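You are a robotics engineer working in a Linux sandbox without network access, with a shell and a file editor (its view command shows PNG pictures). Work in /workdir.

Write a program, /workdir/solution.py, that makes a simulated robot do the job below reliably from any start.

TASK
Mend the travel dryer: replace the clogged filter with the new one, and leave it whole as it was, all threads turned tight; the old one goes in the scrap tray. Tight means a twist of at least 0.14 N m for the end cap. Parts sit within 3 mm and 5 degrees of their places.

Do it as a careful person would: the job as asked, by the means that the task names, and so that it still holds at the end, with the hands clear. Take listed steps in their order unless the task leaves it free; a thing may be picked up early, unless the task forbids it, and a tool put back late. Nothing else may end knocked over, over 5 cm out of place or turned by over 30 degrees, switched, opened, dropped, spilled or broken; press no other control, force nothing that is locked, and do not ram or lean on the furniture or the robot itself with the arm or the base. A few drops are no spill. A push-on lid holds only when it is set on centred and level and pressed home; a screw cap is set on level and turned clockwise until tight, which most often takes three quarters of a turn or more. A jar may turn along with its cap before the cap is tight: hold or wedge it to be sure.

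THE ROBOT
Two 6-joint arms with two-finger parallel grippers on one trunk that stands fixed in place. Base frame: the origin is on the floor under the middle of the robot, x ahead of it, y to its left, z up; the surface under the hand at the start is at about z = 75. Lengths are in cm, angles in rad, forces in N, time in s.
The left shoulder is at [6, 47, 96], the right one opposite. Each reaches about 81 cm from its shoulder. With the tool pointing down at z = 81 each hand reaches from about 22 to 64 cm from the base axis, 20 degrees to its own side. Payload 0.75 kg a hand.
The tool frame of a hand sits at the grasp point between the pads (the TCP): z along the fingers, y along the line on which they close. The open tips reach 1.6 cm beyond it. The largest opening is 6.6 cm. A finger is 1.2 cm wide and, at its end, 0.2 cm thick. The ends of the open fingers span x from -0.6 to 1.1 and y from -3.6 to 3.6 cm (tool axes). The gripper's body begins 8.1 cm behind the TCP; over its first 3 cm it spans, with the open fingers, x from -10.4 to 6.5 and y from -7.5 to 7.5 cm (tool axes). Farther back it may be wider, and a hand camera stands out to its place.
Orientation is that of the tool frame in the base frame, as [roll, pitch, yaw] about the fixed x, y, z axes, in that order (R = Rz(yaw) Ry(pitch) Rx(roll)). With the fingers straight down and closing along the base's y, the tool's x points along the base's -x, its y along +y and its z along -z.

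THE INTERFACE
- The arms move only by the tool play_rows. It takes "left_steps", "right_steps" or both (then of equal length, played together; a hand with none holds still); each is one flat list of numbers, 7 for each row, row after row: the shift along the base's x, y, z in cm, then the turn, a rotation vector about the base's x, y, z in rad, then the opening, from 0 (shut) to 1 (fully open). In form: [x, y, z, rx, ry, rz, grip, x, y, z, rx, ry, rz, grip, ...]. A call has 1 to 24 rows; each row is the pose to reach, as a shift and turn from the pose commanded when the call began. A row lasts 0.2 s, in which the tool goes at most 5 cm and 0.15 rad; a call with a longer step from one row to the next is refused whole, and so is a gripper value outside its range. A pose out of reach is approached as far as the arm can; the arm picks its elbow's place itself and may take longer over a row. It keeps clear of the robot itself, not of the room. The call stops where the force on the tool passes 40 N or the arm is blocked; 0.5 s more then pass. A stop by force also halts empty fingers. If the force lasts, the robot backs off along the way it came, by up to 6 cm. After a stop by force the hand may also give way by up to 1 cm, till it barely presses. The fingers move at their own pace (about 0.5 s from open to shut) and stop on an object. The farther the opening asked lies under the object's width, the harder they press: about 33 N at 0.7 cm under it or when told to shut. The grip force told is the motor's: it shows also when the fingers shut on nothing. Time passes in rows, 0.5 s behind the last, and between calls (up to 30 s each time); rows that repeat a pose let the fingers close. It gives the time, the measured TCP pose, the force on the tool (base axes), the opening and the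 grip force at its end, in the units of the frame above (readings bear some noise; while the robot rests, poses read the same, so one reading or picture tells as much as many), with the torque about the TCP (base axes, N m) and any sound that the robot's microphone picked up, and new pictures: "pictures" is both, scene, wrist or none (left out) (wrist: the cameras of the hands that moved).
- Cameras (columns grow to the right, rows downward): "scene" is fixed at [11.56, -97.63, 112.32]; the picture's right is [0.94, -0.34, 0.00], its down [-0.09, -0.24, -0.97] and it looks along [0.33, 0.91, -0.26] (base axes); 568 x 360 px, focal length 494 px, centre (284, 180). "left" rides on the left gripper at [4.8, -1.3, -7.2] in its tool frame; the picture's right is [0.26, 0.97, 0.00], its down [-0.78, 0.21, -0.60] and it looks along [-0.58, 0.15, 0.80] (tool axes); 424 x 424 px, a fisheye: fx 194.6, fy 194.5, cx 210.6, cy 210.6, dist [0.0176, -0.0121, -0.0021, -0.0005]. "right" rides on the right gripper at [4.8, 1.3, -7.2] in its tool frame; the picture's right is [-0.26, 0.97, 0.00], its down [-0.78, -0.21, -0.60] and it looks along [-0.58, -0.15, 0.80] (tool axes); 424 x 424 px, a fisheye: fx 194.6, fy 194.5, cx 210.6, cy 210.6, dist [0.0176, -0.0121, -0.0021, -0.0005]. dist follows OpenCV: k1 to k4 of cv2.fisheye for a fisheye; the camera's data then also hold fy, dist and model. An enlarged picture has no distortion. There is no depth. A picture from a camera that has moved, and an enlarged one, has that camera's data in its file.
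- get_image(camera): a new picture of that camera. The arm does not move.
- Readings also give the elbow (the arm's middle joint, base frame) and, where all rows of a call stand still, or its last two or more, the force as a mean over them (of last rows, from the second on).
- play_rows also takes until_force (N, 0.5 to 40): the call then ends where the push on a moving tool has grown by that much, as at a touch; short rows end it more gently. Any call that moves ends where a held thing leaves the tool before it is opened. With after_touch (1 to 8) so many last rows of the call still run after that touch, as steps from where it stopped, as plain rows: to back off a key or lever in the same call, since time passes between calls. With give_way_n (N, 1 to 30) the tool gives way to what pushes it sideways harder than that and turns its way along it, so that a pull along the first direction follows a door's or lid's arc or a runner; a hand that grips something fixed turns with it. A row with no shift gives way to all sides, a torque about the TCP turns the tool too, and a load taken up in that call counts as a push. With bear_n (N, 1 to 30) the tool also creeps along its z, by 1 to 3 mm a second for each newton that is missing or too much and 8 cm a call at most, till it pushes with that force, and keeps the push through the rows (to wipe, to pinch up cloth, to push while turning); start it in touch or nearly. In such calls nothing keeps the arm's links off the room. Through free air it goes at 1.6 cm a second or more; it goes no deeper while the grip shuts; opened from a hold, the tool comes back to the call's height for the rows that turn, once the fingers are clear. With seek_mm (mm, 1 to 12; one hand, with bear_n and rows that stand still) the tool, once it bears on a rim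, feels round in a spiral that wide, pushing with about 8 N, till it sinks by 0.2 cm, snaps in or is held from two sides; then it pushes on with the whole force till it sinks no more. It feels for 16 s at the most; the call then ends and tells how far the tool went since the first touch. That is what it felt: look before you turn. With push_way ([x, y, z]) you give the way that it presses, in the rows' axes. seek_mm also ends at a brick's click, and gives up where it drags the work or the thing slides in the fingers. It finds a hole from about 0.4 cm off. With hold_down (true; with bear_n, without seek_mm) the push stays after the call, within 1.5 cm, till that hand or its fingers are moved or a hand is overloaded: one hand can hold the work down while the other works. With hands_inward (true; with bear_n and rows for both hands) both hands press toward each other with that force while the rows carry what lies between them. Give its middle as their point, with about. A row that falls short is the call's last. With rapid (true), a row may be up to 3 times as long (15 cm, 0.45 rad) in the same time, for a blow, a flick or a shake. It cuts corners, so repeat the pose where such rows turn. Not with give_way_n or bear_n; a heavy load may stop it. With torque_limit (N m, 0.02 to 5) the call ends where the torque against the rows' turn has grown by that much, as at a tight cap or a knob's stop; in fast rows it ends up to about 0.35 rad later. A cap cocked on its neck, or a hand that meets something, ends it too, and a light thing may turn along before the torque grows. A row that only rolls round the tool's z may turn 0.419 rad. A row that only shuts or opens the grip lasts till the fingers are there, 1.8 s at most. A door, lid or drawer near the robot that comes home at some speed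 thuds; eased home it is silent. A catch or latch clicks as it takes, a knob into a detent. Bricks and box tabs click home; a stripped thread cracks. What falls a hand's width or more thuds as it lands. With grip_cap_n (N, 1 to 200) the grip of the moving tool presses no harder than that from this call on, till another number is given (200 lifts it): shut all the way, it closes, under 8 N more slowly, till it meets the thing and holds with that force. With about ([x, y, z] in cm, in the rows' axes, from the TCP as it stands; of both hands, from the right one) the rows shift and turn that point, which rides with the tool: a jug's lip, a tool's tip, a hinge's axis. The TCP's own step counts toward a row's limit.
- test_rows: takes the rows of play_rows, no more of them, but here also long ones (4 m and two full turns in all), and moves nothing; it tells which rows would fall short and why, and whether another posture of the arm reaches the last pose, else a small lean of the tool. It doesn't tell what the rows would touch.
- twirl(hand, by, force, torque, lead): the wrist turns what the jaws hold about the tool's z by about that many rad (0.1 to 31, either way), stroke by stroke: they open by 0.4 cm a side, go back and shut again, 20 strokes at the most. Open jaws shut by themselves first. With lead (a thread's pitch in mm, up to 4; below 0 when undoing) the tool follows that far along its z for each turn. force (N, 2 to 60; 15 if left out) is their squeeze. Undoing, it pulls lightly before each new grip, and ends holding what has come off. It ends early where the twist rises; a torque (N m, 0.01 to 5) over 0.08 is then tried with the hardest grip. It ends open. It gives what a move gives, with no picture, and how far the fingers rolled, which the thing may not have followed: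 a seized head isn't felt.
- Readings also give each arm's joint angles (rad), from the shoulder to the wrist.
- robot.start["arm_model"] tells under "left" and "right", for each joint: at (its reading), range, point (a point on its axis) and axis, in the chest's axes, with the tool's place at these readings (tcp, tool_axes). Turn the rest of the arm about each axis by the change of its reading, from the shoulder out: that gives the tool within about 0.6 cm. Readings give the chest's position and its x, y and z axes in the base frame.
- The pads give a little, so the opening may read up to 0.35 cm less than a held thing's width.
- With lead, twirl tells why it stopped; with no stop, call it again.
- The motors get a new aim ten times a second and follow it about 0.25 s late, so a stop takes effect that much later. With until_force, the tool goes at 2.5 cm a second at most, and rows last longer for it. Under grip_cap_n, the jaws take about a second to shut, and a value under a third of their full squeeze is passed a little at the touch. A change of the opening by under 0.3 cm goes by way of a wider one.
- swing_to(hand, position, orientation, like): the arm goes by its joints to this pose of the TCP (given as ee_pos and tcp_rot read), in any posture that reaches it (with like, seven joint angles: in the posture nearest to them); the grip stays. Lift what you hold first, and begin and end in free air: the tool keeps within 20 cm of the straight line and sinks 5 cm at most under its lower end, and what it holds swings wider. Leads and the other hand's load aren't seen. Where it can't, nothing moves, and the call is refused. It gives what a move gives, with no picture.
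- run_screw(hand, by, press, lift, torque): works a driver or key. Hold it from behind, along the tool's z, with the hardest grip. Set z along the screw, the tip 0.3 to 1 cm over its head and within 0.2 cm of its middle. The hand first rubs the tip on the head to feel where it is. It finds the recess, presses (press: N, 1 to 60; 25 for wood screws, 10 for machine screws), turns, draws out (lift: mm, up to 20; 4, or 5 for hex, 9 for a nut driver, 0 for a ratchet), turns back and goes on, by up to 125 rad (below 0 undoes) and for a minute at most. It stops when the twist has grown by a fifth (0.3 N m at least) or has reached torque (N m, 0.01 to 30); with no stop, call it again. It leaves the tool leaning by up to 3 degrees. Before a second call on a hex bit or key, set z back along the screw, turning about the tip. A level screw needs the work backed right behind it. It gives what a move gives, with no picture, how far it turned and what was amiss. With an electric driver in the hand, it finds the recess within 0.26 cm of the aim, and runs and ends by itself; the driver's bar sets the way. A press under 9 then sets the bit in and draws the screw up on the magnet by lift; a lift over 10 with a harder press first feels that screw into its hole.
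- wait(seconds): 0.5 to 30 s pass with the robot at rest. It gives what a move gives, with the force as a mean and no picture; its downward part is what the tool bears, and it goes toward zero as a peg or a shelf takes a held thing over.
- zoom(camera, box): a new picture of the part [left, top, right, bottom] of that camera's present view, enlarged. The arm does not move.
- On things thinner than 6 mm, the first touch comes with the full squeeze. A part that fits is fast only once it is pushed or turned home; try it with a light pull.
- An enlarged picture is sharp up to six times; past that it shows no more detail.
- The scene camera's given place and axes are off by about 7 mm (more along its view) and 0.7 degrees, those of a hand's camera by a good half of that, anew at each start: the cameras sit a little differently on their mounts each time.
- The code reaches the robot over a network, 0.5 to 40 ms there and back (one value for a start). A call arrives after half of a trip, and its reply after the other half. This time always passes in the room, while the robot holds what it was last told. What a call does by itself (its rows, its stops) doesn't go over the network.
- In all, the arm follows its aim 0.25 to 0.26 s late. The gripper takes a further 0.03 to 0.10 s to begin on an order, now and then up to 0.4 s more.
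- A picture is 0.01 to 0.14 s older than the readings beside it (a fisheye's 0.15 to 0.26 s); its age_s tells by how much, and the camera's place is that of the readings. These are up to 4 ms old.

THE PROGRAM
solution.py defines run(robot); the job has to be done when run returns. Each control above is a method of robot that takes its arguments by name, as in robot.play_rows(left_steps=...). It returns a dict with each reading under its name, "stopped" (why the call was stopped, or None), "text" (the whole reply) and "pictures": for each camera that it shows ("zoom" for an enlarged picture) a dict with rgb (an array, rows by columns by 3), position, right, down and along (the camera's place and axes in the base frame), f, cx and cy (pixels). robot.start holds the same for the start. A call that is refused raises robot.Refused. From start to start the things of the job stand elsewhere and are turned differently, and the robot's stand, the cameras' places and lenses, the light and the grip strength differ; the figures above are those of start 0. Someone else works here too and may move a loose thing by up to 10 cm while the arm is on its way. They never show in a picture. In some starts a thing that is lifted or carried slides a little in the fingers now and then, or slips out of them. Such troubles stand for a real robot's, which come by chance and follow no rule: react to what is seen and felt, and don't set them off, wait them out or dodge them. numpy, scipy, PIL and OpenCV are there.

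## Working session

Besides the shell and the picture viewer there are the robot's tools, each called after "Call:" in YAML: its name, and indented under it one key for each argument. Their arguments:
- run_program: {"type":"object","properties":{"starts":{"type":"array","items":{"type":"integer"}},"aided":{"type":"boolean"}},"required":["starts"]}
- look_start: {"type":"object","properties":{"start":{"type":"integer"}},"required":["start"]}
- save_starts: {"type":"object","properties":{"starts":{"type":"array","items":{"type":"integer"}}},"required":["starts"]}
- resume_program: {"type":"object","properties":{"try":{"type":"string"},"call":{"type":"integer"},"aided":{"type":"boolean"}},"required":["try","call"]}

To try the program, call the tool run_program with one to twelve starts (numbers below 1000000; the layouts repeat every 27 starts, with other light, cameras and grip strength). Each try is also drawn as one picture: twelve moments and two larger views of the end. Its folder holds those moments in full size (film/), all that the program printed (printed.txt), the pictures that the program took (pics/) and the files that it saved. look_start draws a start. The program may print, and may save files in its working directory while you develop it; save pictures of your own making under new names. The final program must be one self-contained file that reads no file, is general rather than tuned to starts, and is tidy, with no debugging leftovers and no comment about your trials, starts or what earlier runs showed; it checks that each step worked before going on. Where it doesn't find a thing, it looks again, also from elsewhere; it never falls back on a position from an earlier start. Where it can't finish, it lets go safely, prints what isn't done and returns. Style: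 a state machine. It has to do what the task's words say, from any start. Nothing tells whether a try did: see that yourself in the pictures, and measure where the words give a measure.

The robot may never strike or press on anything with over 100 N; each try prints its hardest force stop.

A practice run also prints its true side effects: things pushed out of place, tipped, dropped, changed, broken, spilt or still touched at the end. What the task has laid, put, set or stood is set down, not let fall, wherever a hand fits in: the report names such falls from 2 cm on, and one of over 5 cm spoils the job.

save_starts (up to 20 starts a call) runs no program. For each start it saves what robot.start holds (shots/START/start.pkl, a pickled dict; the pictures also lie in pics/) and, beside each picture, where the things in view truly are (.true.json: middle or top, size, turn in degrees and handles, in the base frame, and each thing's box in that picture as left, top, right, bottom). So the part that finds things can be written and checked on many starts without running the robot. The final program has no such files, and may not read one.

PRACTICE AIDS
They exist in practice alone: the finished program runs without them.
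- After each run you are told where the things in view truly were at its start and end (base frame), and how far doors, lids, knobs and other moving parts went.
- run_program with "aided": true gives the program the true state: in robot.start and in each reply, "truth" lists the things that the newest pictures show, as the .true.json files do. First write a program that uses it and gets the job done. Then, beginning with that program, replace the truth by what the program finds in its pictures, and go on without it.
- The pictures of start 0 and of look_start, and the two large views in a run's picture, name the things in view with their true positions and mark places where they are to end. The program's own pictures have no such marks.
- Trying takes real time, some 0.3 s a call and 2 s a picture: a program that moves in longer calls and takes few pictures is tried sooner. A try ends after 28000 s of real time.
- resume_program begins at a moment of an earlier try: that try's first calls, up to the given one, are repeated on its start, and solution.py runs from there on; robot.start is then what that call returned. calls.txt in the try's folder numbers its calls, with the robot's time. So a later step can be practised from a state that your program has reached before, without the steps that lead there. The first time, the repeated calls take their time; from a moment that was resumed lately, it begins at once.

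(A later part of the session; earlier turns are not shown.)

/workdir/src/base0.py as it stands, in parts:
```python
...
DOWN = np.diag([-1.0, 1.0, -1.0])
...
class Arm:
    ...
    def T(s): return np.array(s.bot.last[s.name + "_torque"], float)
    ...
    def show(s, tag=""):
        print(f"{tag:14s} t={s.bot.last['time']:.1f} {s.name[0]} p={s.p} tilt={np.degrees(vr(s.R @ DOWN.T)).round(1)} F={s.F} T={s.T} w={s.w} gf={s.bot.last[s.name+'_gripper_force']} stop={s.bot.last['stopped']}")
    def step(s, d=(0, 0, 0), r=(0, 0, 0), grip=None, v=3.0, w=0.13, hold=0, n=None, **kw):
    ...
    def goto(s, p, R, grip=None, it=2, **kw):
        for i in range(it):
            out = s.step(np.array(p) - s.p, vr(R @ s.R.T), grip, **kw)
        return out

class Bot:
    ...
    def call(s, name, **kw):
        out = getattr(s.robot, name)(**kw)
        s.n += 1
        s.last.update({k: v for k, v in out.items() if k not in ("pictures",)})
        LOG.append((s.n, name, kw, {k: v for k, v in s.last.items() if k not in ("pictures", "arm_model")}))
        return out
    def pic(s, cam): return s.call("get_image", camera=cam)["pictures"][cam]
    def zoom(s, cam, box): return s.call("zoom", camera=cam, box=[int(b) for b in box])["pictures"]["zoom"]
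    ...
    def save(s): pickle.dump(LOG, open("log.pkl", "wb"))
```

View /tmp/m.png

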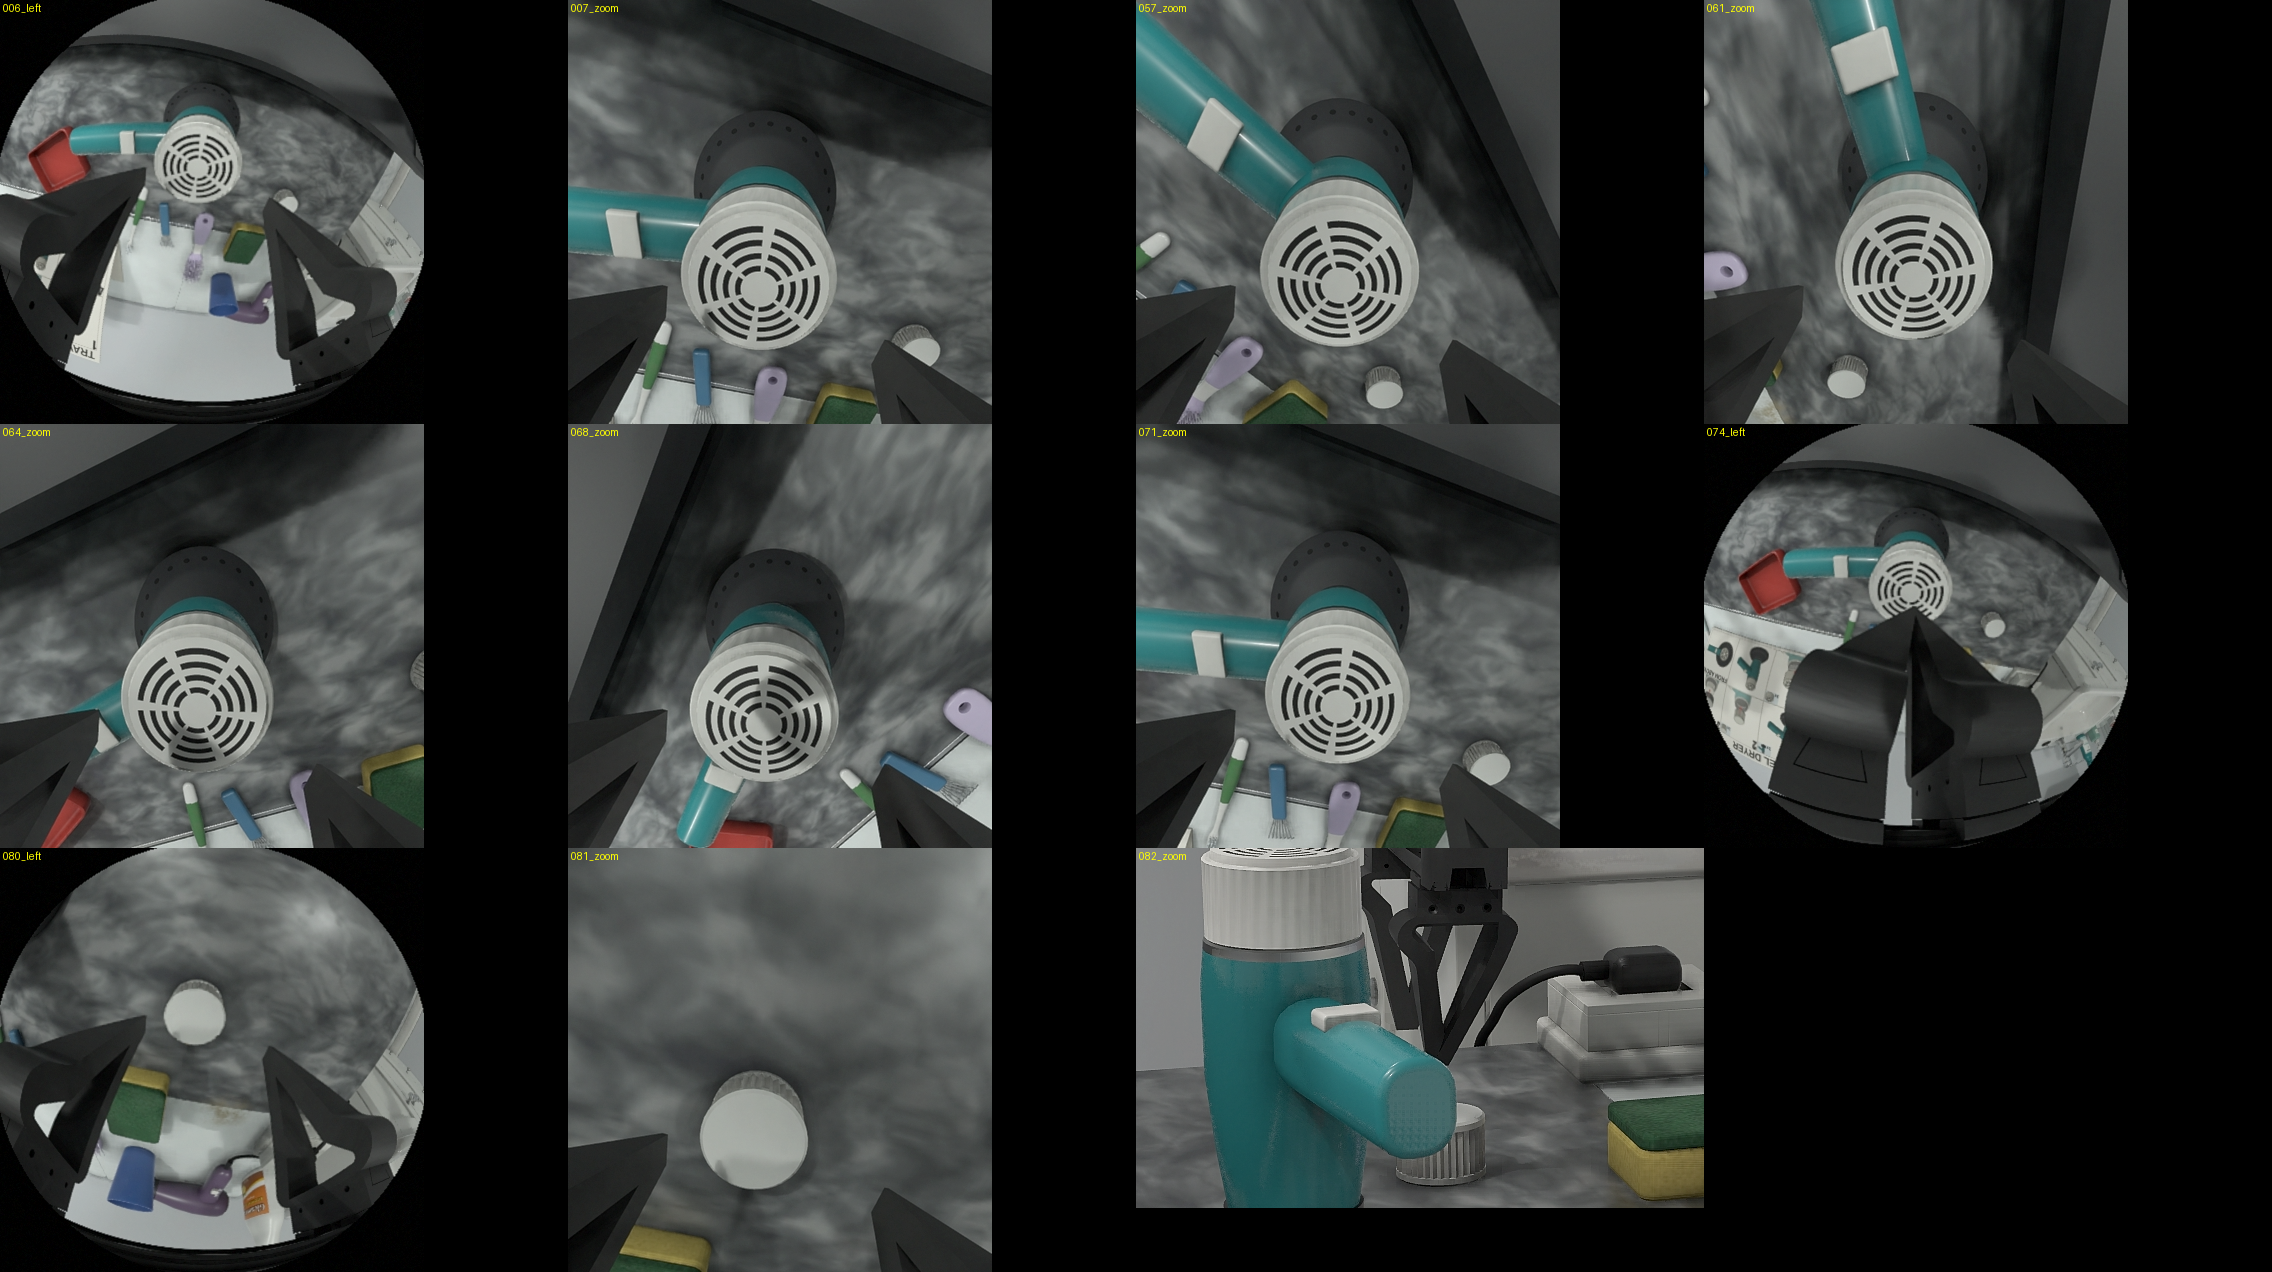

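```bash
cd /workdir; cat > tools/kin.py <<'EOF'
import numpy as np, pickle
from scipy.spatial.transform import Rotation as Rot
np.set_printoptions(precision=3, suppress=True, linewidth=200)
def rv(v): return Rot.from_rotvec(v).as_matrix()
def vr(R): return Rot.from_matrix(R).as_rotvec()
J6=[0,1,3,4,5,6]
class Kin:
    def __init__(s,m,chest):
        s.at=np.array(m['at'])[J6]; s.pt=np.array(m['point'])[J6]+chest; s.ax=np.array(m['axis'])[J6]
        s.ax/=np.linalg.norm(s.ax,axis=1)[:,None]
        s.tcp=np.array(m['tcp'])+chest; s.R=Rot.from_matrix(np.array(m['tool_axes']).T).as_matrix()
    def fk(s,q):
        R=np.eye(3); t=np.zeros(3); A=[];P=[]
        for a,p,d in zip(s.ax,s.pt,q-s.at):
            A.append(R@a); P.append(R@p+t)
            Q=rv(a*d); t=t+R@(p-Q@p); R=R@Q
        tcp=R@s.tcp+t; A=np.array(A); P=np.array(P)
        return tcp,R@s.R,np.vstack([np.cross(A,tcp-P).T,A.T])
    def ik(s,p,R,q):
        q=q.copy()
        for i in range(8):
            a,B,J=s.fk(q); q+=np.linalg.solve(J,np.r_[p-a,vr(R@B.T)])
        return q
def pose(r,n): return np.array(r[n+'_ee_pos']),Rot.from_euler('xyz',r[n+'_tcp_rot']).as_matrix()
EOF
cat > /tmp/a.py <<'EOF'
import sys; sys.path.insert(0,'tools')
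from kin import *
s=pickle.load(open('shots/0/start.pkl','rb'))
K=Kin(s['arm_model']['left'],np.array(s['chest position']))
LOG=pickle.load(open('runs/005_start0/log.pkl','rb'))
cp,cR=pose(s,'left')
for n,name,kw,r in LOG:
    if 'left_steps' not in kw: continue
    row=np.array(kw['left_steps'][-7:]); cp=cp+row[:3]; cR=rv(row[3:6])@cR
    q=np.array(r['left_joint angles'])[J6]; p,R=pose(r,'left')
    a,B,J=K.fk(q)
    qm=K.ik(p,R,q); qc=K.ik(cp,cR,q)
    J=J.copy(); J[:3]/=100
    tau=J.T@np.r_[r['left_force'],r['left_torque']]
    print(n,'fk',(a-p).round(2),'q',(1000*(qm-K.at)).round(1),'c-m',(1000*(qc-qm)).round(1),'tau',tau.round(2))
EOF
python3 /tmp/a.py | cut -c1-200
```

```text
2 fk [-0.02 -0.02 -0.02] q [  46.8  197.7  112.6   -2.8 -331.6   48.8] c-m [  2.8  17.3 -11.4   4.5   0.6   4.1] tau [-0.23 -1.51 -1.06 -0.07 -0.04 -0.08]
3 fk [ 0.06  0.06 -0.1 ] q [  48.3  212.2  114.3    3.5 -349.    52.1] c-m [  4.5  19.5 -23.5   2.   15.3   5.4] tau [-0.31 -0.04  0.93 -0.2   0.71 -0.06]
4 fk [-0.04 -0.   -0.03] q [  50.4  217.   108.8    0.4 -331.6   55.3] c-m [  4.2  16.8 -29.7   2.5  12.5   3.5] tau [ 0.11  0.96  2.76  0.11  1.71 -0.09]
7 fk [-0.01 -0.02 -0.  ] q [  51.4  218.9  104.8   -1.3 -330.4   56.5] c-m [  1.3  16.7 -28.4   4.2  12.3   0.4] tau [-0.29  0.65  2.76 -0.11  1.87 -0.05]
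8 fk [-0.02 -0.02  0.01] q [  51.3  219.2  102.6   -1.3 -328.6   56.5] c-m [ -0.5  18.1 -29.    4.2  11.5  -1.3] tau [-0.53  1.32  3.02 -0.16  1.73 -0.02]
9 fk [-0.02 -0.01 -0.07] q [  51.4  219.6  102.6   -1.3 -329.    56.5] c-m [ -2.4  19.5 -31.9   4.2  13.   -3.3] tau [0.06 0.56 2.27 0.08 1.58 0.01]
10 fk [-0.01 -0.03  0.02] q [  51.3  222.4   98.9   -1.3 -328.1   56.4] c-m [ -4.1  18.5 -31.    4.1  13.1  -5. ] tau [-0.12  0.75  2.86  0.03  1.95  0.07]
11 fk [-0.03 -0.   -0.09] q [  51.3  223.1   96.1   -1.3 -326.    56.4] c-m [ -6.   19.6 -31.1   4.1  12.1  -6.8] tau [0.52 1.52 3.2  0.27 1.83 0.05]
12 fk [-0.   -0.03 -0.02] q [  51.5  227.4   92.    -1.4 -326.2   54.4] c-m [ -8.1  17.1 -29.9   4.1  13.4  -6.7] tau [0.5  0.9  2.88 0.28 1.86 0.09]
14 fk [-0.01 -0.02 -0.02] q [  51.4  227.9   91.2   -1.4 -325.9   54.3] c-m [ -6.1  14.8 -26.2   4.1  12.   -4.8] tau [0.34 1.01 2.72 0.24 1.65 0.11]
15 fk [-0.01 -0.02 -0.03] q [  51.4  227.9   90.9   -1.3 -325.6   56.5] c-m [ -4.3  13.  -23.    4.1  10.6  -5.1] tau [0.34 0.13 1.84 0.24 1.4  0.07]
16 fk [-0.01 -0.02 -0.03] q [  51.4  227.9   90.9   -1.3 -325.6   56.5] c-m [ -2.4  11.2 -20.2   4.2   9.5  -3.3] tau [0.24 0.53 1.82 0.14 1.17 0.01]
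17 fk [-0.02  0.01 -0.  ] q [  51.5  228.2   90.4   -1.4 -325.4   54.4] c-m [ -0.7   9.1 -16.8   4.2   8.3   0.7] tau [-0.17  0.03  0.51 -0.06  0.44 -0.05]
18 fk [-0.01 -0.02 -0.02] q [  51.   227.3   91.1   -0.4 -329.2   53.9] c-m [  1.7   8.2 -14.7   3.3  11.1   3.1] tau [ 0.39 -0.74 -1.48  0.2  -0.79 -0.06]
19 fk [ 0.01  0.   -0.04] q [  50.5  227.2   93.7    0.5 -328.9   55.4] c-m [  4.1   6.6 -14.5   2.4   9.8   3.4] tau [ 0.01 -0.63 -1.84 -0.03 -1.2  -0.07]
21 fk [ 0.02  0.05 -0.07] q [  51.6  227.7  100.9   -0.9 -331.8   56.7] c-m [  2.    2.7 -16.4   3.8  10.6   1.2] tau [-0.08 -0.62 -2.22 -0.01 -1.46 -0.05]
22 fk [ 0.03  0.05 -0.08] q [  52.2  227.3  103.2   -1.8 -331.9   57.3] c-m [  0.5  -0.3 -13.3   4.7   8.8  -0.4] tau [-0.25 -0.26 -2.27 -0.1  -1.71 -0.04]
23 fk [ 0.    0.04 -0.07] q [  50.9  227.7  108.    -0.1 -331.7   55.9] c-m [  0.8  -4.1 -12.7   3.    6.6   0.1] tau [-0.59 -0.7  -2.96 -0.2  -2.02 -0.01]
24 fk [ 0.07 -0.   -0.02] q [  51.9  226.8  114.1   -0.6 -336.1   56.9] c-m [ -1.2  -6.5 -13.5   3.4   9.   -2. ] tau [-0.06  0.03 -2.5   0.05 -2.02  0.03]
25 fk [ 0.03  0.02 -0.01] q [  51.5  226.3  117.9   -0.6 -337.2   56.4] c-m [ -1.7  -9.4 -12.1   3.4   8.2  -2.5] tau [ 0.22 -0.43 -2.99  0.16 -2.15  0.01]
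26 fk [ 0.02  0.03 -0.05] q [  51.4  221.3  125.3   -0.6 -339.4   56.4] c-m [ -2.7  -7.6 -14.2   3.4   8.6  -3.4] tau [-0.21  0.07 -2.82 -0.03 -2.28  0.04]
28 fk [ 0.04 -0.01 -0.05] q [  51.3  220.9  125.8   -0.6 -339.6   56.3] c-m [ -1.6  -4.  -20.    3.4  10.7  -2.3] tau [-0.01  0.27 -1.36  0.07 -1.26  0.05]
29 fk [ 0.02  0.01 -0.01] q [  51.6  221.1  125.3   -1.5 -337.5   56.7] c-m [ -0.9  -0.8 -24.7   4.4  10.4  -1.7] tau [0.01 1.54 1.44 0.08 0.3  0.02]
30 fk [ 0.02  0.01 -0.05] q [  51.6  220.9  124.2   -1.5 -336.2   56.7] c-m [  0.1   2.7 -28.9   4.4  11.1  -0.7] tau [-0.6   1.46  1.61 -0.22  0.51 -0.01]
31 fk [ 0.01  0.03 -0.02] q [  51.1  220.4  120.    -0.6 -335.5   56.1] c-m [  1.5   6.6 -30.    3.5  12.3   0.8] tau [-0.34  1.19  1.57 -0.13  0.6  -0.04]
32 fk [ 0.04  0.01 -0.04] q [  52.1  220.   116.9   -1.9 -333.8   57.2] c-m [  1.5  10.4 -32.3   4.8  12.6   0.7] tau [ 0.04  1.04  1.94  0.05  0.98 -0.04]
33 fk [ 0.04 -0.02 -0.01] q [  51.5  220.6  108.2   -1.4 -331.    56.6] c-m [  3.   13.2 -29.    4.3  11.9   2.2] tau [ 0.11  1.46  2.74  0.02  1.44 -0.06]
35 fk [-0.01  0.   -0.03] q [  51.8  221.8   98.6   -1.4 -324.9   56.9] c-m [  2.7  11.8 -22.4   4.2   8.9   1.9] tau [-0.39  1.18  2.62 -0.16  1.49 -0.06]
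36 fk [ 0.   -0.    0.02] q [  52.   221.6   98.6   -1.4 -324.7   57.1] c-m [  2.6  11.8 -25.3   4.2  11.9   1.7] tau [-0.36  0.6   2.06 -0.19  1.34 -0.04]
37 fk [-0.01  0.01 -0.01] q [  51.8  220.8   98.8   -0.9 -322.8   56.9] c-m [  2.8  12.3 -28.5   3.8  13.2   2. ] tau [ 0.07  1.21  2.62  0.04  1.49 -0.06]
38 fk [ 0.01 -0.   -0.03] q [  52.3  220.7   97.4   -1.8 -319.4   57.4] c-m [  2.3  12.2 -30.1   4.7  13.1   1.5] tau [-0.18  1.48  2.52 -0.05  1.23 -0.03]
39 fk [ 0.02 -0.01 -0.01] q [  52.1  221.8   85.3   -0.9 -310.2   57.2] c-m [  2.5  10.9 -21.    3.8   7.1   1.7] tau [-0.16  0.74  2.4  -0.07  1.57 -0.08]
40 fk [ 0.02 -0.   -0.01] q [  51.8  220.7   86.9   -0.  -312.5   55.7] c-m [  2.7  11.8 -25.6   2.9  12.7   3.2] tau [ 0.21  0.32  1.09  0.11  0.75 -0.05]
42 fk [ 0.02 -0.   -0.01] q [  51.8  220.7   86.9   -0.  -312.5   55.7] c-m [  2.7  11.9 -22.6   2.9   9.4   3.2] tau [-0.28  0.43  1.23 -0.09  0.8  -0.06]
43 fk [ 0.02  0.01 -0.06] q [  52.5  221.4   85.8   -1.3 -316.2   55.4] c-m [  2.1  11.5 -18.5   4.2   9.8   3.5] tau [ 0.34 -0.19 -0.06  0.16  0.12 -0.05]
44 fk [ 0.02  0.02 -0.02] q [  52.7  221.3   87.2   -1.7 -321.1   56.8] c-m [  1.9  11.8 -16.9   4.6  11.6   2. ] tau [-0.22 -1.1  -1.   -0.09 -0.2  -0.02]
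45 fk [ 0.04 -0.01 -0.01] q [  52.3  221.7   87.    -0.8 -323.    56.4] c-m [  2.3  11.6 -13.7   3.7  10.3   2.5] tau [-0.23 -1.13 -0.92 -0.09 -0.12 -0.02]
46 fk [ 0.03  0.   -0.01] q [  52.4  221.5   91.3   -0.8 -327.1   56.5] c-m [  2.2  12.1 -15.1   3.7  11.2   2.4] tau [-0.42 -1.29 -1.26 -0.18 -0.33 -0.05]
47 fk [ 0.01  0.02 -0.05] q [  52.   222.8   95.    -0.4 -328.5   54.8] c-m [  2.6  11.  -15.8   3.3   9.4   4. ] tau [ 0.05 -0.57 -1.08 -0.01 -0.56 -0.05]
49 fk [ 0.04  0.   -0.03] q [  53.2  222.3   96.4   -9.3 -329.8  655.9] c-m [-1.3  0.9 -6.1 15.6  0.3  0.6] tau [-0.01 -0.89 -1.49  0.03 -0.84 -0.09]
50 fk [ 0.03  0.01 -0.03] q [  52.7  221.8  107.2   -1.2 -340.1  657.8] c-m [ -3.9  -6.7 -10.4  17.7   5.3  -3.8] tau [-0.19 -0.43 -1.85 -0.21 -1.24 -0.04]
52 fk [-0.   -0.04  0.01] q [  53.7  221.6  109.1  -11.6 -326.7 1257.7] c-m [ -3.5 -19.9  -7.6  20.3 -14.6  -3.4] tau [-0.18  2.13  0.92 -0.05 -0.42 -0.1 ]
53 fk [-0.02 -0.   -0.01] q [  53.5  214.9  106.    -4.1 -334.3 1257.8] c-m [ -7.  -20.1 -11.   25.4 -16.   -7.7] tau [-0.36  1.72  0.83 -0.25 -0.19 -0.05]
55 fk [-0.01 -0.01 -0.04] q [  37.9  242.7   20.    51.2 -241.1 -549.3] c-m [ -0.9  16.4 -30.7 -11.   11.3  -8.5] tau [0.67 0.22 2.33 0.31 1.83 0.11]
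56 fk [ 0.02  0.02 -0.06] q [  38.5  244.2   79.     7.5 -323.7 -555.1] c-m [ 10.6 -14.9  -4.  -18.   -0.7   0.3] tau [-0.2  -0.53 -2.99 -0.01 -2.19  0.07]
58 fk [ 0.01  0.04 -0.04] q [   40.6   215.5   102.6    17.4  -331.1 -1156.8] c-m [ 14.3 -20.9   3.4 -21.2 -13.    4. ] tau [-0.49  0.1  -1.65 -0.11 -1.47  0.09]
59 fk [ 0.03  0.02 -0.07] q [   50.    212.8   107.4     1.9  -339.  -1158.3] c-m [ 14.5 -19.2  -1.2 -23.4  -7.8  15.7] tau [-0.58 -0.01 -2.69 -0.28 -2.13 -0.12]
61 fk [-0.04  0.02 -0.09] q [  64.2  212.9   73.6  -34.  -290.8   62.5] c-m [  5.1  12.8 -20.3   0.3   6.3  10.7] tau [-0.33  0.48  2.54 -0.15  1.82 -0.07]
62 fk [-0.05 -0.02  0.  ] q [  64.2  214.5   91.1   -7.3 -333.5   64.4] c-m [-8.9 12.2 -8.   8.4  4.9  0.1] tau [ 0.74 -0.83 -0.86  0.27 -0.24 -0.02]
64 fk [ 0.01  0.02 -0.01] q [  63.   215.6   90.7   -5.5 -333.3   63.2] c-m [-7.8 11.1 -7.5  6.6  4.6  1.3] tau [ 0.23 -1.29 -0.49  0.01  0.26 -0.09]
66 fk [ 0.06 -0.02 -0.02] q [  59.6  214.5   93.9   -0.6 -334.2   63.5] c-m [ -4.4  12.1 -10.8   1.7   5.5   1. ] tau [ 0.38 -0.35  0.16  0.18  0.28 -0.05]
67 fk [ 0.02 -0.03  0.01] q [-423.2  -54.1  484.6    7.1 -440.  -410.4] c-m [ 7.3 -0.1 -9.4 -8.1  8.6  3.6] tau [ 0.16  0.11 -2.15  0.14 -1.6   0.07]
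68 fk [ 0.04 -0.04  0.03] q [-420.2  133.9  793.6    0.2 -956.7 -415.3] c-m [ 12.8  26.7 -25.5  -9.7   9.9  12.3] tau [-0.41 -1.05 -0.82 -0.11 -0.1   0.  ]
69 fk [-0.03 -0.03 -0.06] q [-415.6  166.1  783.5    1.7 -956.3 -416.8] c-m [ 13.3  25.8 -37.4 -10.4  12.2  16.8] tau [-0.21  0.39  2.31 -0.04  1.26  0.02]
```

```bash
cd /workdir; cat > src/exp2.py <<'EOF'
def run(robot):
    b = Bot(robot); L = b.L
    P = np.array([30.0, 10.0, 103.0])
    b.Rr.goto([30, -30, 106], DOWN, it=1)
    def e(T=P): return np.r_[(L.p - T) * 10, np.degrees(vr(L.R @ DOWN.T))].round(1)
    L.goto(P, DOWN, it=1); print("arrive", e(), L.F)
    for i in range(4):
        b.call("wait", seconds=1 + 2 * i); print("wait", e(), L.F)
    L.step([3, 3, 3]); print("away", e(P + 3), L.F)
    L.step([-3, -3, -3]); print("back", e(), L.F)
    for i in range(4):
        L.step(hold=2); print("zero", e(), L.F)
    for d in ([3, 0, 0], [0, 3, 0], [0, 0, 3], [-3, 0, 0], [0, -3, 0], [0, 0, -3]):
        L.step(d); a = e(P + d); L.step(-np.array(d)); print("out/back", d, a, e())
    for d in ([3, 0, 0], [0, 3, 0], [0, 0, 3]):
        L.step(d, v=0.3); a = e(P + d); L.step(-np.array(d), v=0.3); print("slow out/back", d, a, e())
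    for d in ([3, 0, 0], [0, 3, 0], [0, 0, 3]):
        L.step(d, hold=8); a = e(P + d); L.step(-np.array(d), hold=8); print("hold out/back", d, a, e())
    for d in ([3, 0, 0], [0, 0, 3]):
        L.step(d)
        for i in range(7):
            L.goto(P, DOWN, it=1); print("iter", e(), L.F)
    b.save()
EOF
cat src/base0.py src/exp2.py > solution.py
```

```text
(no output)
```

Call:
run_program:
  starts: [0]

```text
start 0: the program ran to its end; ended at 78 s after 52 calls; force stops 0; side effects: none; picture: runs/006_start0/film.png
truly, at the start (base frame, cm): cordless travel dryer middle [28.4, 1.4, 83.4], turned -80.0 degrees; new filter middle [37.6, 24.1, 76.5], turned -123.0 degrees; end cap middle [27.7, 5.2, 92.5], turned -80.0 degrees; scrap tray top [39.0, -20.8, 75.4], turned -61.0 degrees; scrap tray middle [39.0, -20.8, 76.4], turned -61.0 degrees; old toothbrush middle [51.0, -3.5, 75.8], turned -10.0 degrees; brush-cleaning rake middle [50.1, 3.0, 75.7], turned 10.0 degrees; sponge middle [50.0, 20.0, 76.6]
truly, at the end (base frame, cm): cordless travel dryer middle [28.4, 1.4, 83.4], turned -80.0 degrees; new filter middle [37.6, 24.1, 76.5], turned -123.0 degrees; end cap middle [27.7, 5.2, 92.5], turned -80.0 degrees; scrap tray top [39.0, -20.8, 75.4], turned -61.0 degrees; scrap tray middle [39.0, -20.8, 76.4], turned -61.0 degrees; brush-cleaning rake middle [50.1, 3.0, 75.7], turned 10.0 degrees; sponge middle [50.0, 20.0, 76.6]; old toothbrush middle [51.0, -3.5, 75.8], turned -10.0 degrees; lilac hairbrush middle [55.6, 11.0, 76.4], turned 3.0 degrees; dryer leaflet middle [66.5, -28.5, 88.3], turned -90.0 degrees; plastic cup middle [65.5, 20.0, 80.0], turned -90.0 degrees
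arrive [-1.5  0.9  4.9 -0.1 -0.3  0. ] [-0.2 -0.9  3.5]
wait [-1.4  0.7  3.6 -0.1 -0.3  0. ] [ 0.1 -0.9  2.1]
wait [-1.3  1.   3.2 -0.1 -0.2  0. ] [-0.8  0.7  2.1]
wait [-1.2  1.3  2.3 -0.  -0.1  0. ] [-0.9  1.2  0.5]
wait [-0.6  1.6  1.3  0.1  0.   0. ] [-0.9  0.   0.9]
away [ -1.1   1.  -10.5   1.3   0.9   0.2] [ 0.8 -0.8 -3.4]
back [-0.1  2.3  2.2  0.1 -0.  -0.2] [ 2.  -2.3  1.7]
zero [-0.2  2.3  1.9  0.1 -0.  -0.1] [2.3 0.  1.6]
zero [-0.3  2.3  1.8  0.1 -0.  -0.1] [ 1.2 -0.3  1.4]
zero [-0.3  2.3  1.7  0.1 -0.  -0.1] [ 0.9 -0.9  1.2]
zero [-0.4  2.6  1.8  0.2 -0.  -0.1] [ 0.6 -0.9  0.6]
out/back [3, 0, 0] [-3.3  3.8  1.1  0.3  0.2  0.3] [ 1.6  0.4 -4.8  0.8  0.5 -0.2]
out/back [0, 3, 0] [-0.9 -1.5 -2.7  0.7  0.4  0.2] [-1.2  4.5  0.6  0.3  0.1 -0.1]
out/back [0, 0, 3] [-0.2  2.4  0.9  0.2  0.1  0. ] [0.5 1.2 1.2 0.3 0.2 0.1]
out/back [-3, 0, 0] [ 0.5 -0.3 -4.9  0.8  0.4 -0.2] [-3.7  4.6  0.8  0.3  0.1  0.2]
out/back [0, -3, 0] [-2.2  5.8 -0.2  0.2  0.1 -0.1] [-1.2 -0.2 -3.7  0.6  0.4  0.1]
out/back [0, 0, -3] [-2.5  1.6 -1.7  0.6  0.4  0. ] [-2.8  2.6 -8.7  1.1  0.7  0. ]
slow out/back [3, 0, 0] [-3.9  2.1 -0.5  0.2  0.2  0. ] [ 1.8  2.  -5.6  0.7  0.5 -0. ]
slow out/back [0, 3, 0] [-2.  -1.1 -4.7  0.6  0.5 -0. ] [-0.1  5.3 -0.5  0.1  0.2  0. ]
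slow out/back [0, 0, 3] [ 0.3  4.1 -0.8  0.2  0.2  0.1] [ 1.1  2.3 -0.2  0.1  0.1  0. ]
hold out/back [3, 0, 0] [-1.4  2.9 -0.1  0.1  0.2  0.2] [ 2.4  1.6 -5.5  0.7  0.6 -0.2]
hold out/back [0, 3, 0] [ 1.2 -0.6 -4.   0.6  0.6  0.1] [ 1.7  3.3  1.1  0.1  0.2 -0.1]
hold out/back [0, 0, 3] [ 1.5  3.7  0.5  0.1  0.2 -0. ] [ 2.2  1.7  0.3  0.1  0.2 -0. ]
iter [ 3.7 -1.7 -7.3  0.6  0.5 -0.3] [ 5.3 -9.8  2.1]
iter [ 0.6  0.3  0.6  0.1 -0.2  0. ] [ 5.8 -7.2  1.4]
iter [-0.4 -0.3 -0.4 -0.  -0.2  0. ] [ 6.5 -7.8  1.9]
iter [-0.8 -0.6 -0.3 -0.1 -0.1 -0. ] [ 5.2 -7.9  2.5]
iter [-2.3  1.5 -0.1  0.4  0.3  0. ] [-1.4  1.5 -2.9]
iter [-1.7 -0.5  1.8 -0.2  0.1  0. ] [-2.7  2.8 -2.6]
iter [-0.7 -1.6  1.7 -0.5 -0.1 -0.1] [ 0.6  0.  -0.6]
iter [ 0.7 -1.5  6.6 -0.5 -0.4 -0. ] [ 0.2 -1.9  2.6]
iter [ 0.5  0.5 -1.1  0.1 -0.3 -0.1] [ 1.2 -2.9  2. ]
iter [ 0.3  0.6 -1.3  0.1 -0.2 -0.1] [ 0.3 -1.   0.8]
iter [-1.6  0.3 -1.2 -0.   0.2  0. ] [-2.5  3.4 -1.7]
iter [-1.3 -0.1  0.5  0.2  0.6  0.1] [-5.4  7.8 -3.4]
iter [ 0.9 -0.1  0.7  0.1  0.   0.1] [-2.   2.4 -0.7]
iter [ 1.5 -1.5 -0.9 -0.2 -0.2  0.1] [ 1.8 -3.7  2.9]
```

```bash
cd /workdir; cat $(ls -d runs/* | tail -1)/printed.txt | head -22
```

```text
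arrive [-1.5  0.9  4.9 -0.1 -0.3  0. ] [-0.2 -0.9  3.5]
wait [-1.4  0.7  3.6 -0.1 -0.3  0. ] [ 0.1 -0.9  2.1]
wait [-1.3  1.   3.2 -0.1 -0.2  0. ] [-0.8  0.7  2.1]
wait [-1.2  1.3  2.3 -0.  -0.1  0. ] [-0.9  1.2  0.5]
wait [-0.6  1.6  1.3  0.1  0.   0. ] [-0.9  0.   0.9]
away [ -1.1   1.  -10.5   1.3   0.9   0.2] [ 0.8 -0.8 -3.4]
back [-0.1  2.3  2.2  0.1 -0.  -0.2] [ 2.  -2.3  1.7]
zero [-0.2  2.3  1.9  0.1 -0.  -0.1] [2.3 0.  1.6]
zero [-0.3  2.3  1.8  0.1 -0.  -0.1] [ 1.2 -0.3  1.4]
zero [-0.3  2.3  1.7  0.1 -0.  -0.1] [ 0.9 -0.9  1.2]
zero [-0.4  2.6  1.8  0.2 -0.  -0.1] [ 0.6 -0.9  0.6]
out/back [3, 0, 0] [-3.3  3.8  1.1  0.3  0.2  0.3] [ 1.6  0.4 -4.8  0.8  0.5 -0.2]
out/back [0, 3, 0] [-0.9 -1.5 -2.7  0.7  0.4  0.2] [-1.2  4.5  0.6  0.3  0.1 -0.1]
out/back [0, 0, 3] [-0.2  2.4  0.9  0.2  0.1  0. ] [0.5 1.2 1.2 0.3 0.2 0.1]
out/back [-3, 0, 0] [ 0.5 -0.3 -4.9  0.8  0.4 -0.2] [-3.7  4.6  0.8  0.3  0.1  0.2]
out/back [0, -3, 0] [-2.2  5.8 -0.2  0.2  0.1 -0.1] [-1.2 -0.2 -3.7  0.6  0.4  0.1]
out/back [0, 0, -3] [-2.5  1.6 -1.7  0.6  0.4  0. ] [-2.8  2.6 -8.7  1.1  0.7  0. ]
slow out/back [3, 0, 0] [-3.9  2.1 -0.5  0.2  0.2  0. ] [ 1.8  2.  -5.6  0.7  0.5 -0. ]
slow out/back [0, 3, 0] [-2.  -1.1 -4.7  0.6  0.5 -0. ] [-0.1  5.3 -0.5  0.1  0.2  0. ]
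slow out/back [0, 0, 3] [ 0.3  4.1 -0.8  0.2  0.2  0.1] [ 1.1  2.3 -0.2  0.1  0.1  0. ]
hold out/back [3, 0, 0] [-1.4  2.9 -0.1  0.1  0.2  0.2] [ 2.4  1.6 -5.5  0.7  0.6 -0.2]
hold out/back [0, 3, 0] [ 1.2 -0.6 -4.   0.6  0.6  0.1] [ 1.7  3.3  1.1  0.1  0.2 -0.1]
```

```bash
cd /workdir; cat > src/exp3.py <<'EOF'
def run(robot):
    b = Bot(robot); L = b.L
    pickle.dump({k: v for k, v in robot.start.items() if k != "pictures"}, open("start.pkl", "wb"))
    rng = np.random.default_rng(1)
    b.Rr.goto([30, -30, 106], DOWN, it=1)
    for P in (np.array([30.0, 10.0, 103.0]), np.array([33.0, 30.0, 86.0])):
        L.goto([P[0], P[1], L.p[2]], DOWN, it=1)
        L.goto(P, DOWN, it=1)
        off = np.zeros(6)
        for i in range(70):
            s = rng.choice([0.1, 0.3, 1.0])
            d = rng.normal(size=6) * s * np.array([1, 1, 1, .03, .03, .03]) - 0.15 * s * off
            off += d
            L.step(d[:3], d[3:], hold=1)
    b.save()
EOF
cat src/base0.py src/exp3.py > solution.py
```

```text
(no output)
```

Call:
run_program:
  starts: [1,2]

```text
start 1: the program ran to its end; ended at 136 s after 145 calls; force stops 0; side effects: none; picture: runs/007_start1/film.png
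truly, at the start (base frame, cm): cordless travel dryer middle [29.1, -0.6, 83.4], turned -128.0 degrees; new filter middle [26.1, 15.6, 76.5], turned -76.0 degrees; end cap middle [31.5, 2.5, 92.5], turned -128.0 degrees; scrap tray top [31.1, -22.4, 75.4], turned -68.0 degrees; scrap tray middle [31.1, -22.4, 76.4], turned -68.0 degrees; brush-cleaning rake middle [50.1, 3.0, 75.7], turned 10.0 degrees; sponge middle [50.0, 20.0, 76.6]; old toothbrush middle [51.0, -3.5, 75.8], turned -10.0 degrees
truly, at the end (base frame, cm): cordless travel dryer middle [29.1, -0.6, 83.4], turned -128.0 degrees; new filter middle [26.1, 15.6, 76.5], turned -76.0 degrees; end cap middle [31.5, 2.5, 92.5], turned -128.0 degrees; scrap tray top [31.1, -22.4, 75.4], turned -68.0 degrees; sponge middle [50.0, 20.0, 76.6]; hair dryer plug middle [52.8, 42.5, 79.1], turned -90.0 degrees; lilac hairbrush middle [55.6, 11.0, 76.4], turned 3.0 degrees; brush-cleaning rake middle [50.1, 3.0, 75.7], turned 10.0 degrees; scrap tray middle [31.1, -22.4, 76.4], turned -68.0 degrees; plastic cup middle [65.5, 20.0, 80.0], turned -90.0 degrees; old toothbrush middle [51.0, -3.5, 75.8], turned -10.0 degrees; spray bottle middle [69.0, 44.5, 88.5], turned 0.0 degrees; dryer leaflet middle [66.5, -28.5, 88.3], turned -90.0 degrees; hair dryer cord middle [52.7, 47.9, 50.6]; hair dryer middle [71.7, 31.2, 78.5], turned -90.0 degrees
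truly, parts that move: spray bottle trigger turns from 0 (shut) to 20 (open) degrees: -0 at the start, -0 to -0 on the way, -0 at the end

start 2: the program ran to its end; ended at 141 s after 145 calls; force stops 0; side effects: none; picture: runs/007_start2/film.png
truly, at the start (base frame, cm): cordless travel dryer middle [31.8, 2.6, 83.4], turned -101.0 degrees; new filter middle [40.5, 24.9, 76.5], turned 145.0 degrees; end cap middle [32.5, 6.5, 92.5], turned -101.0 degrees; scrap tray top [35.5, -21.3, 75.4], turned -122.0 degrees; scrap tray middle [35.5, -21.3, 76.4], turned -122.0 degrees; sponge middle [50.0, 20.0, 76.6]; old toothbrush middle [51.0, -3.5, 75.8], turned -10.0 degrees; brush-cleaning rake middle [50.1, 3.0, 75.7], turned 10.0 degrees; lilac hairbrush middle [55.6, 11.0, 76.4], turned 3.0 degrees; hair dryer plug middle [52.8, 42.5, 79.1], turned -90.0 degrees; plastic cup middle [65.5, 20.0, 80.0], turned -90.0 degrees
truly, at the end (base frame, cm): cordless travel dryer middle [31.8, 2.6, 83.4], turned -101.0 degrees; new filter middle [40.5, 24.9, 76.5], turned 145.0 degrees; end cap middle [32.5, 6.5, 92.5], turned -101.0 degrees; scrap tray top [35.5, -21.3, 75.4], turned -122.0 degrees; sponge middle [50.0, 20.0, 76.6]; hair dryer plug middle [52.8, 42.5, 79.1], turned -90.0 degrees; lilac hairbrush middle [55.6, 11.0, 76.4], turned 3.0 degrees; brush-cleaning rake middle [50.1, 3.0, 75.7], turned 10.0 degrees; scrap tray middle [35.5, -21.3, 76.4], turned -122.0 degrees; plastic cup middle [65.5, 20.0, 80.0], turned -90.0 degrees; old toothbrush middle [51.0, -3.5, 75.8], turned -10.0 degrees; spray bottle trigger middle [65.3, 44.5, 97.5], turned to -0.0 degrees (shut 0.0, open 20.0); spray bottle middle [69.0, 44.5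, 88.5], turned 0.0 degrees; dryer leaflet middle [66.5, -28.5, 88.3], turned -90.0 degrees; hair dryer cord middle [52.7, 47.8, 50.6]; hair dryer middle [71.7, 31.2, 78.5], turned -90.0 degrees
truly, parts that move: spray bottle trigger turns from 0 (shut) to 20 (open) degrees: -0 at the start, -0 to -0 on the way, -0 at the end
```

```bash
cd /workdir; python3 -c "import matplotlib; print(matplotlib.__version__)"; cat > /tmp/a.py <<'EOF'
import sys; sys.path.insert(0,'tools')
from kin import *
import cv2
W=np.full((2*3*170,2*800,3),255,np.uint8)
for ri,run in enumerate(['runs/007_start1','runs/007_start2']):
    s=pickle.load(open(run+'/start.pkl','rb'))
    K=Kin(s['arm_model']['left'],np.array(s['chest position']))
    LOG=pickle.load(open(run+'/log.pkl','rb'))
    cp,cR=pose(s,'left'); Q=[];C=[];T=[]
    for n,name,kw,r in LOG:
        if 'left_steps' not in kw: continue
        row=np.array(kw['left_steps'][-7:]); cp=cp+row[:3]; cR=rv(row[3:6])@cR
        q=np.array(r['left_joint angles'])[J6]; p,R=pose(r,'left')
        Q.append(K.ik(p,R,q)); C.append(K.ik(cp,cR,q))
        J=K.fk(q)[2]; J[:3]/=100; T.append(J.T@np.r_[r['left_force'],r['left_torque']])
    Q=np.array(Q)*1000;C=np.array(C)*1000; T=np.array(T)
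    for j in range(6):
        y0=j*170+85; x0=ri*800
        cv2.line(W,(x0,y0),(x0+800,y0),(200,200,200))
        for a,b in((3,72),(75,144)):
            m=Q[a:b,j].mean()
            for arr,col in((C[a:b,j]-m,(0,0,255)),(Q[a:b,j]-m,(255,0,0))):
                pts=np.c_[x0+np.arange(a,b)*5.5,y0-arr*0.8].astype(np.int32); cv2.polylines(W,[pts],False,col,1,cv2.LINE_AA)
            dq=np.diff(Q[:,j])[a-1:b-1]; e=(C-Q)[a:b,j]
            print(run[-1],j,'up',np.percentile(e[dq>3],[10,50,90]).round(1),'down',np.percentile(e[dq<-3],[10,50,90]).round(1), 'corr e,tau %.2f'%np.corrcoef(e,T[a:b,j])[0,1])
cv2.imwrite('/tmp/m.png',W)
EOF
python3 /tmp/a.py
```

```text
1 0 up [2.2 4.  5.4] down [-5.7 -4.1 -2.2] corr e,tau -0.53
1 0 up [ 7.3  9.2 11.1] down [-1.3  1.6  3.7] corr e,tau -0.58
1 1 up [11.1 14.  16.1] down [-10.1  -8.1  -4.9] corr e,tau 0.00
1 1 up [25.3 29.3 31.5] down [ 7.3 11.9 15.1] corr e,tau -0.43
1 2 up [-11.1  -8.   -3.5] down [-23.6 -19.5 -13.6] corr e,tau -0.82
1 2 up [-13.3 -10.6  -6.9] down [-29.  -24.6 -21.1] corr e,tau -0.91
1 3 up [-3.6 -0.8  2.1] down [-5.4 -2.7 -0. ] corr e,tau -0.13
1 3 up [-18.6 -13.2  -8.4] down [-21.8 -16.  -11.7] corr e,tau 0.08
1 4 up [ 3.1  6.9 10.5] down [-0.2  3.9  6.9] corr e,tau 0.10
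1 4 up [-5.8 -3.1  3.1] down [-8.4 -4.7  0.9] corr e,tau 0.19
1 5 up [ 3.6  7.5 10.5] down [-7.3 -4.8  0.6] corr e,tau -0.82
1 5 up [15.8 20.2 29.7] down [ 3.  12.6 20. ] corr e,tau -0.59
2 0 up [-1.3  1.5  2.9] down [-9.2 -6.8 -5.4] corr e,tau -0.44
2 0 up [2.8 6.2 7.8] down [-6.4 -3.   0.6] corr e,tau -0.59
2 1 up [ 5.6  8.7 11.5] down [-16.9 -14.4 -11.6] corr e,tau 0.02
2 1 up [23.4 25.3 28.7] down [5.1 6.9 9.4] corr e,tau -0.42
2 2 up [-4.7  1.4  7.2] down [-18.8 -11.2  -7.5] corr e,tau -0.82
2 2 up [-9.8 -7.8 -4.5] down [-24.9 -21.8 -18.3] corr e,tau -0.90
2 3 up [2.8 5.  7.3] down [-1.6  1.1  4.6] corr e,tau -0.16
2 3 up [-10.9  -5.4  -0.2] down [-15.7 -10.7  -6.7] corr e,tau 0.07
2 4 up [-1.   2.5  9.7] down [-4.8  0.8  4.4] corr e,tau 0.31
2 4 up [-4.1 -0.3  2.5] down [-7.9 -3.3  0.3] corr e,tau 0.33
2 5 up [-0.6  2.4  5.7] down [-14.2  -8.4  -3.7] corr e,tau -0.81
2 5 up [ 5.5 11.9 16.4] down [-5.8 -0.3  6.4] corr e,tau -0.55Traceback (most recent call last):
  File "<string>", line 1, in <module>
    import matplotlib; print(matplotlib.__version__)
    ^^^^^^^^^^^^^^^^^
ModuleNotFoundError: No module named 'matplotlib'
```

View /tmp/m.png

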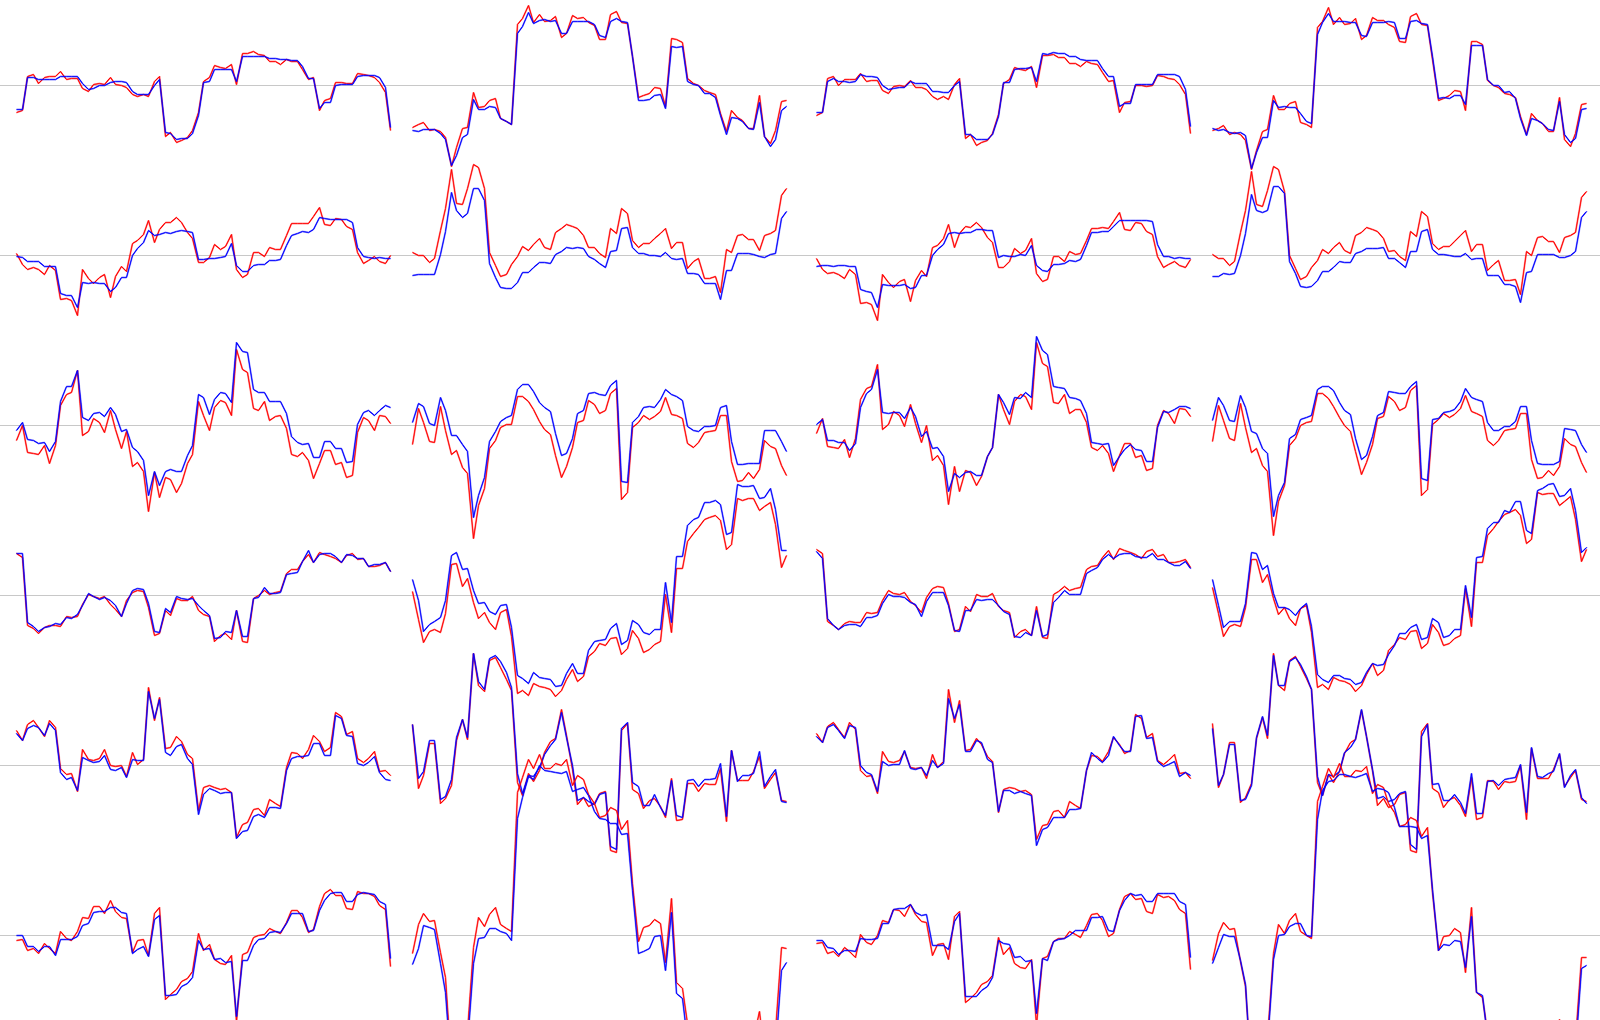

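```bash
cd /workdir; cat > src/exp4.py <<'EOF'
def run(robot):
    b = Bot(robot); L = b.L
    b.Rr.goto([32, -25, 112], rv([0, -0.9, 0]) @ DOWN, it=1)
    L.goto([32, 15, 112], rv([0, -0.9, 0]) @ DOWN, it=1)
    for a in (L, b.Rr):
        for g in (1.0, 0.6, 0.2):
            a.step(grip=g, hold=4); a.show()
            b.zoom(a.name, [80, 100, 340, 360])
            b.pic(a.name)
    b.save()
EOF
cat src/base0.py src/exp4.py > solution.py
```

```text
(no output)
```

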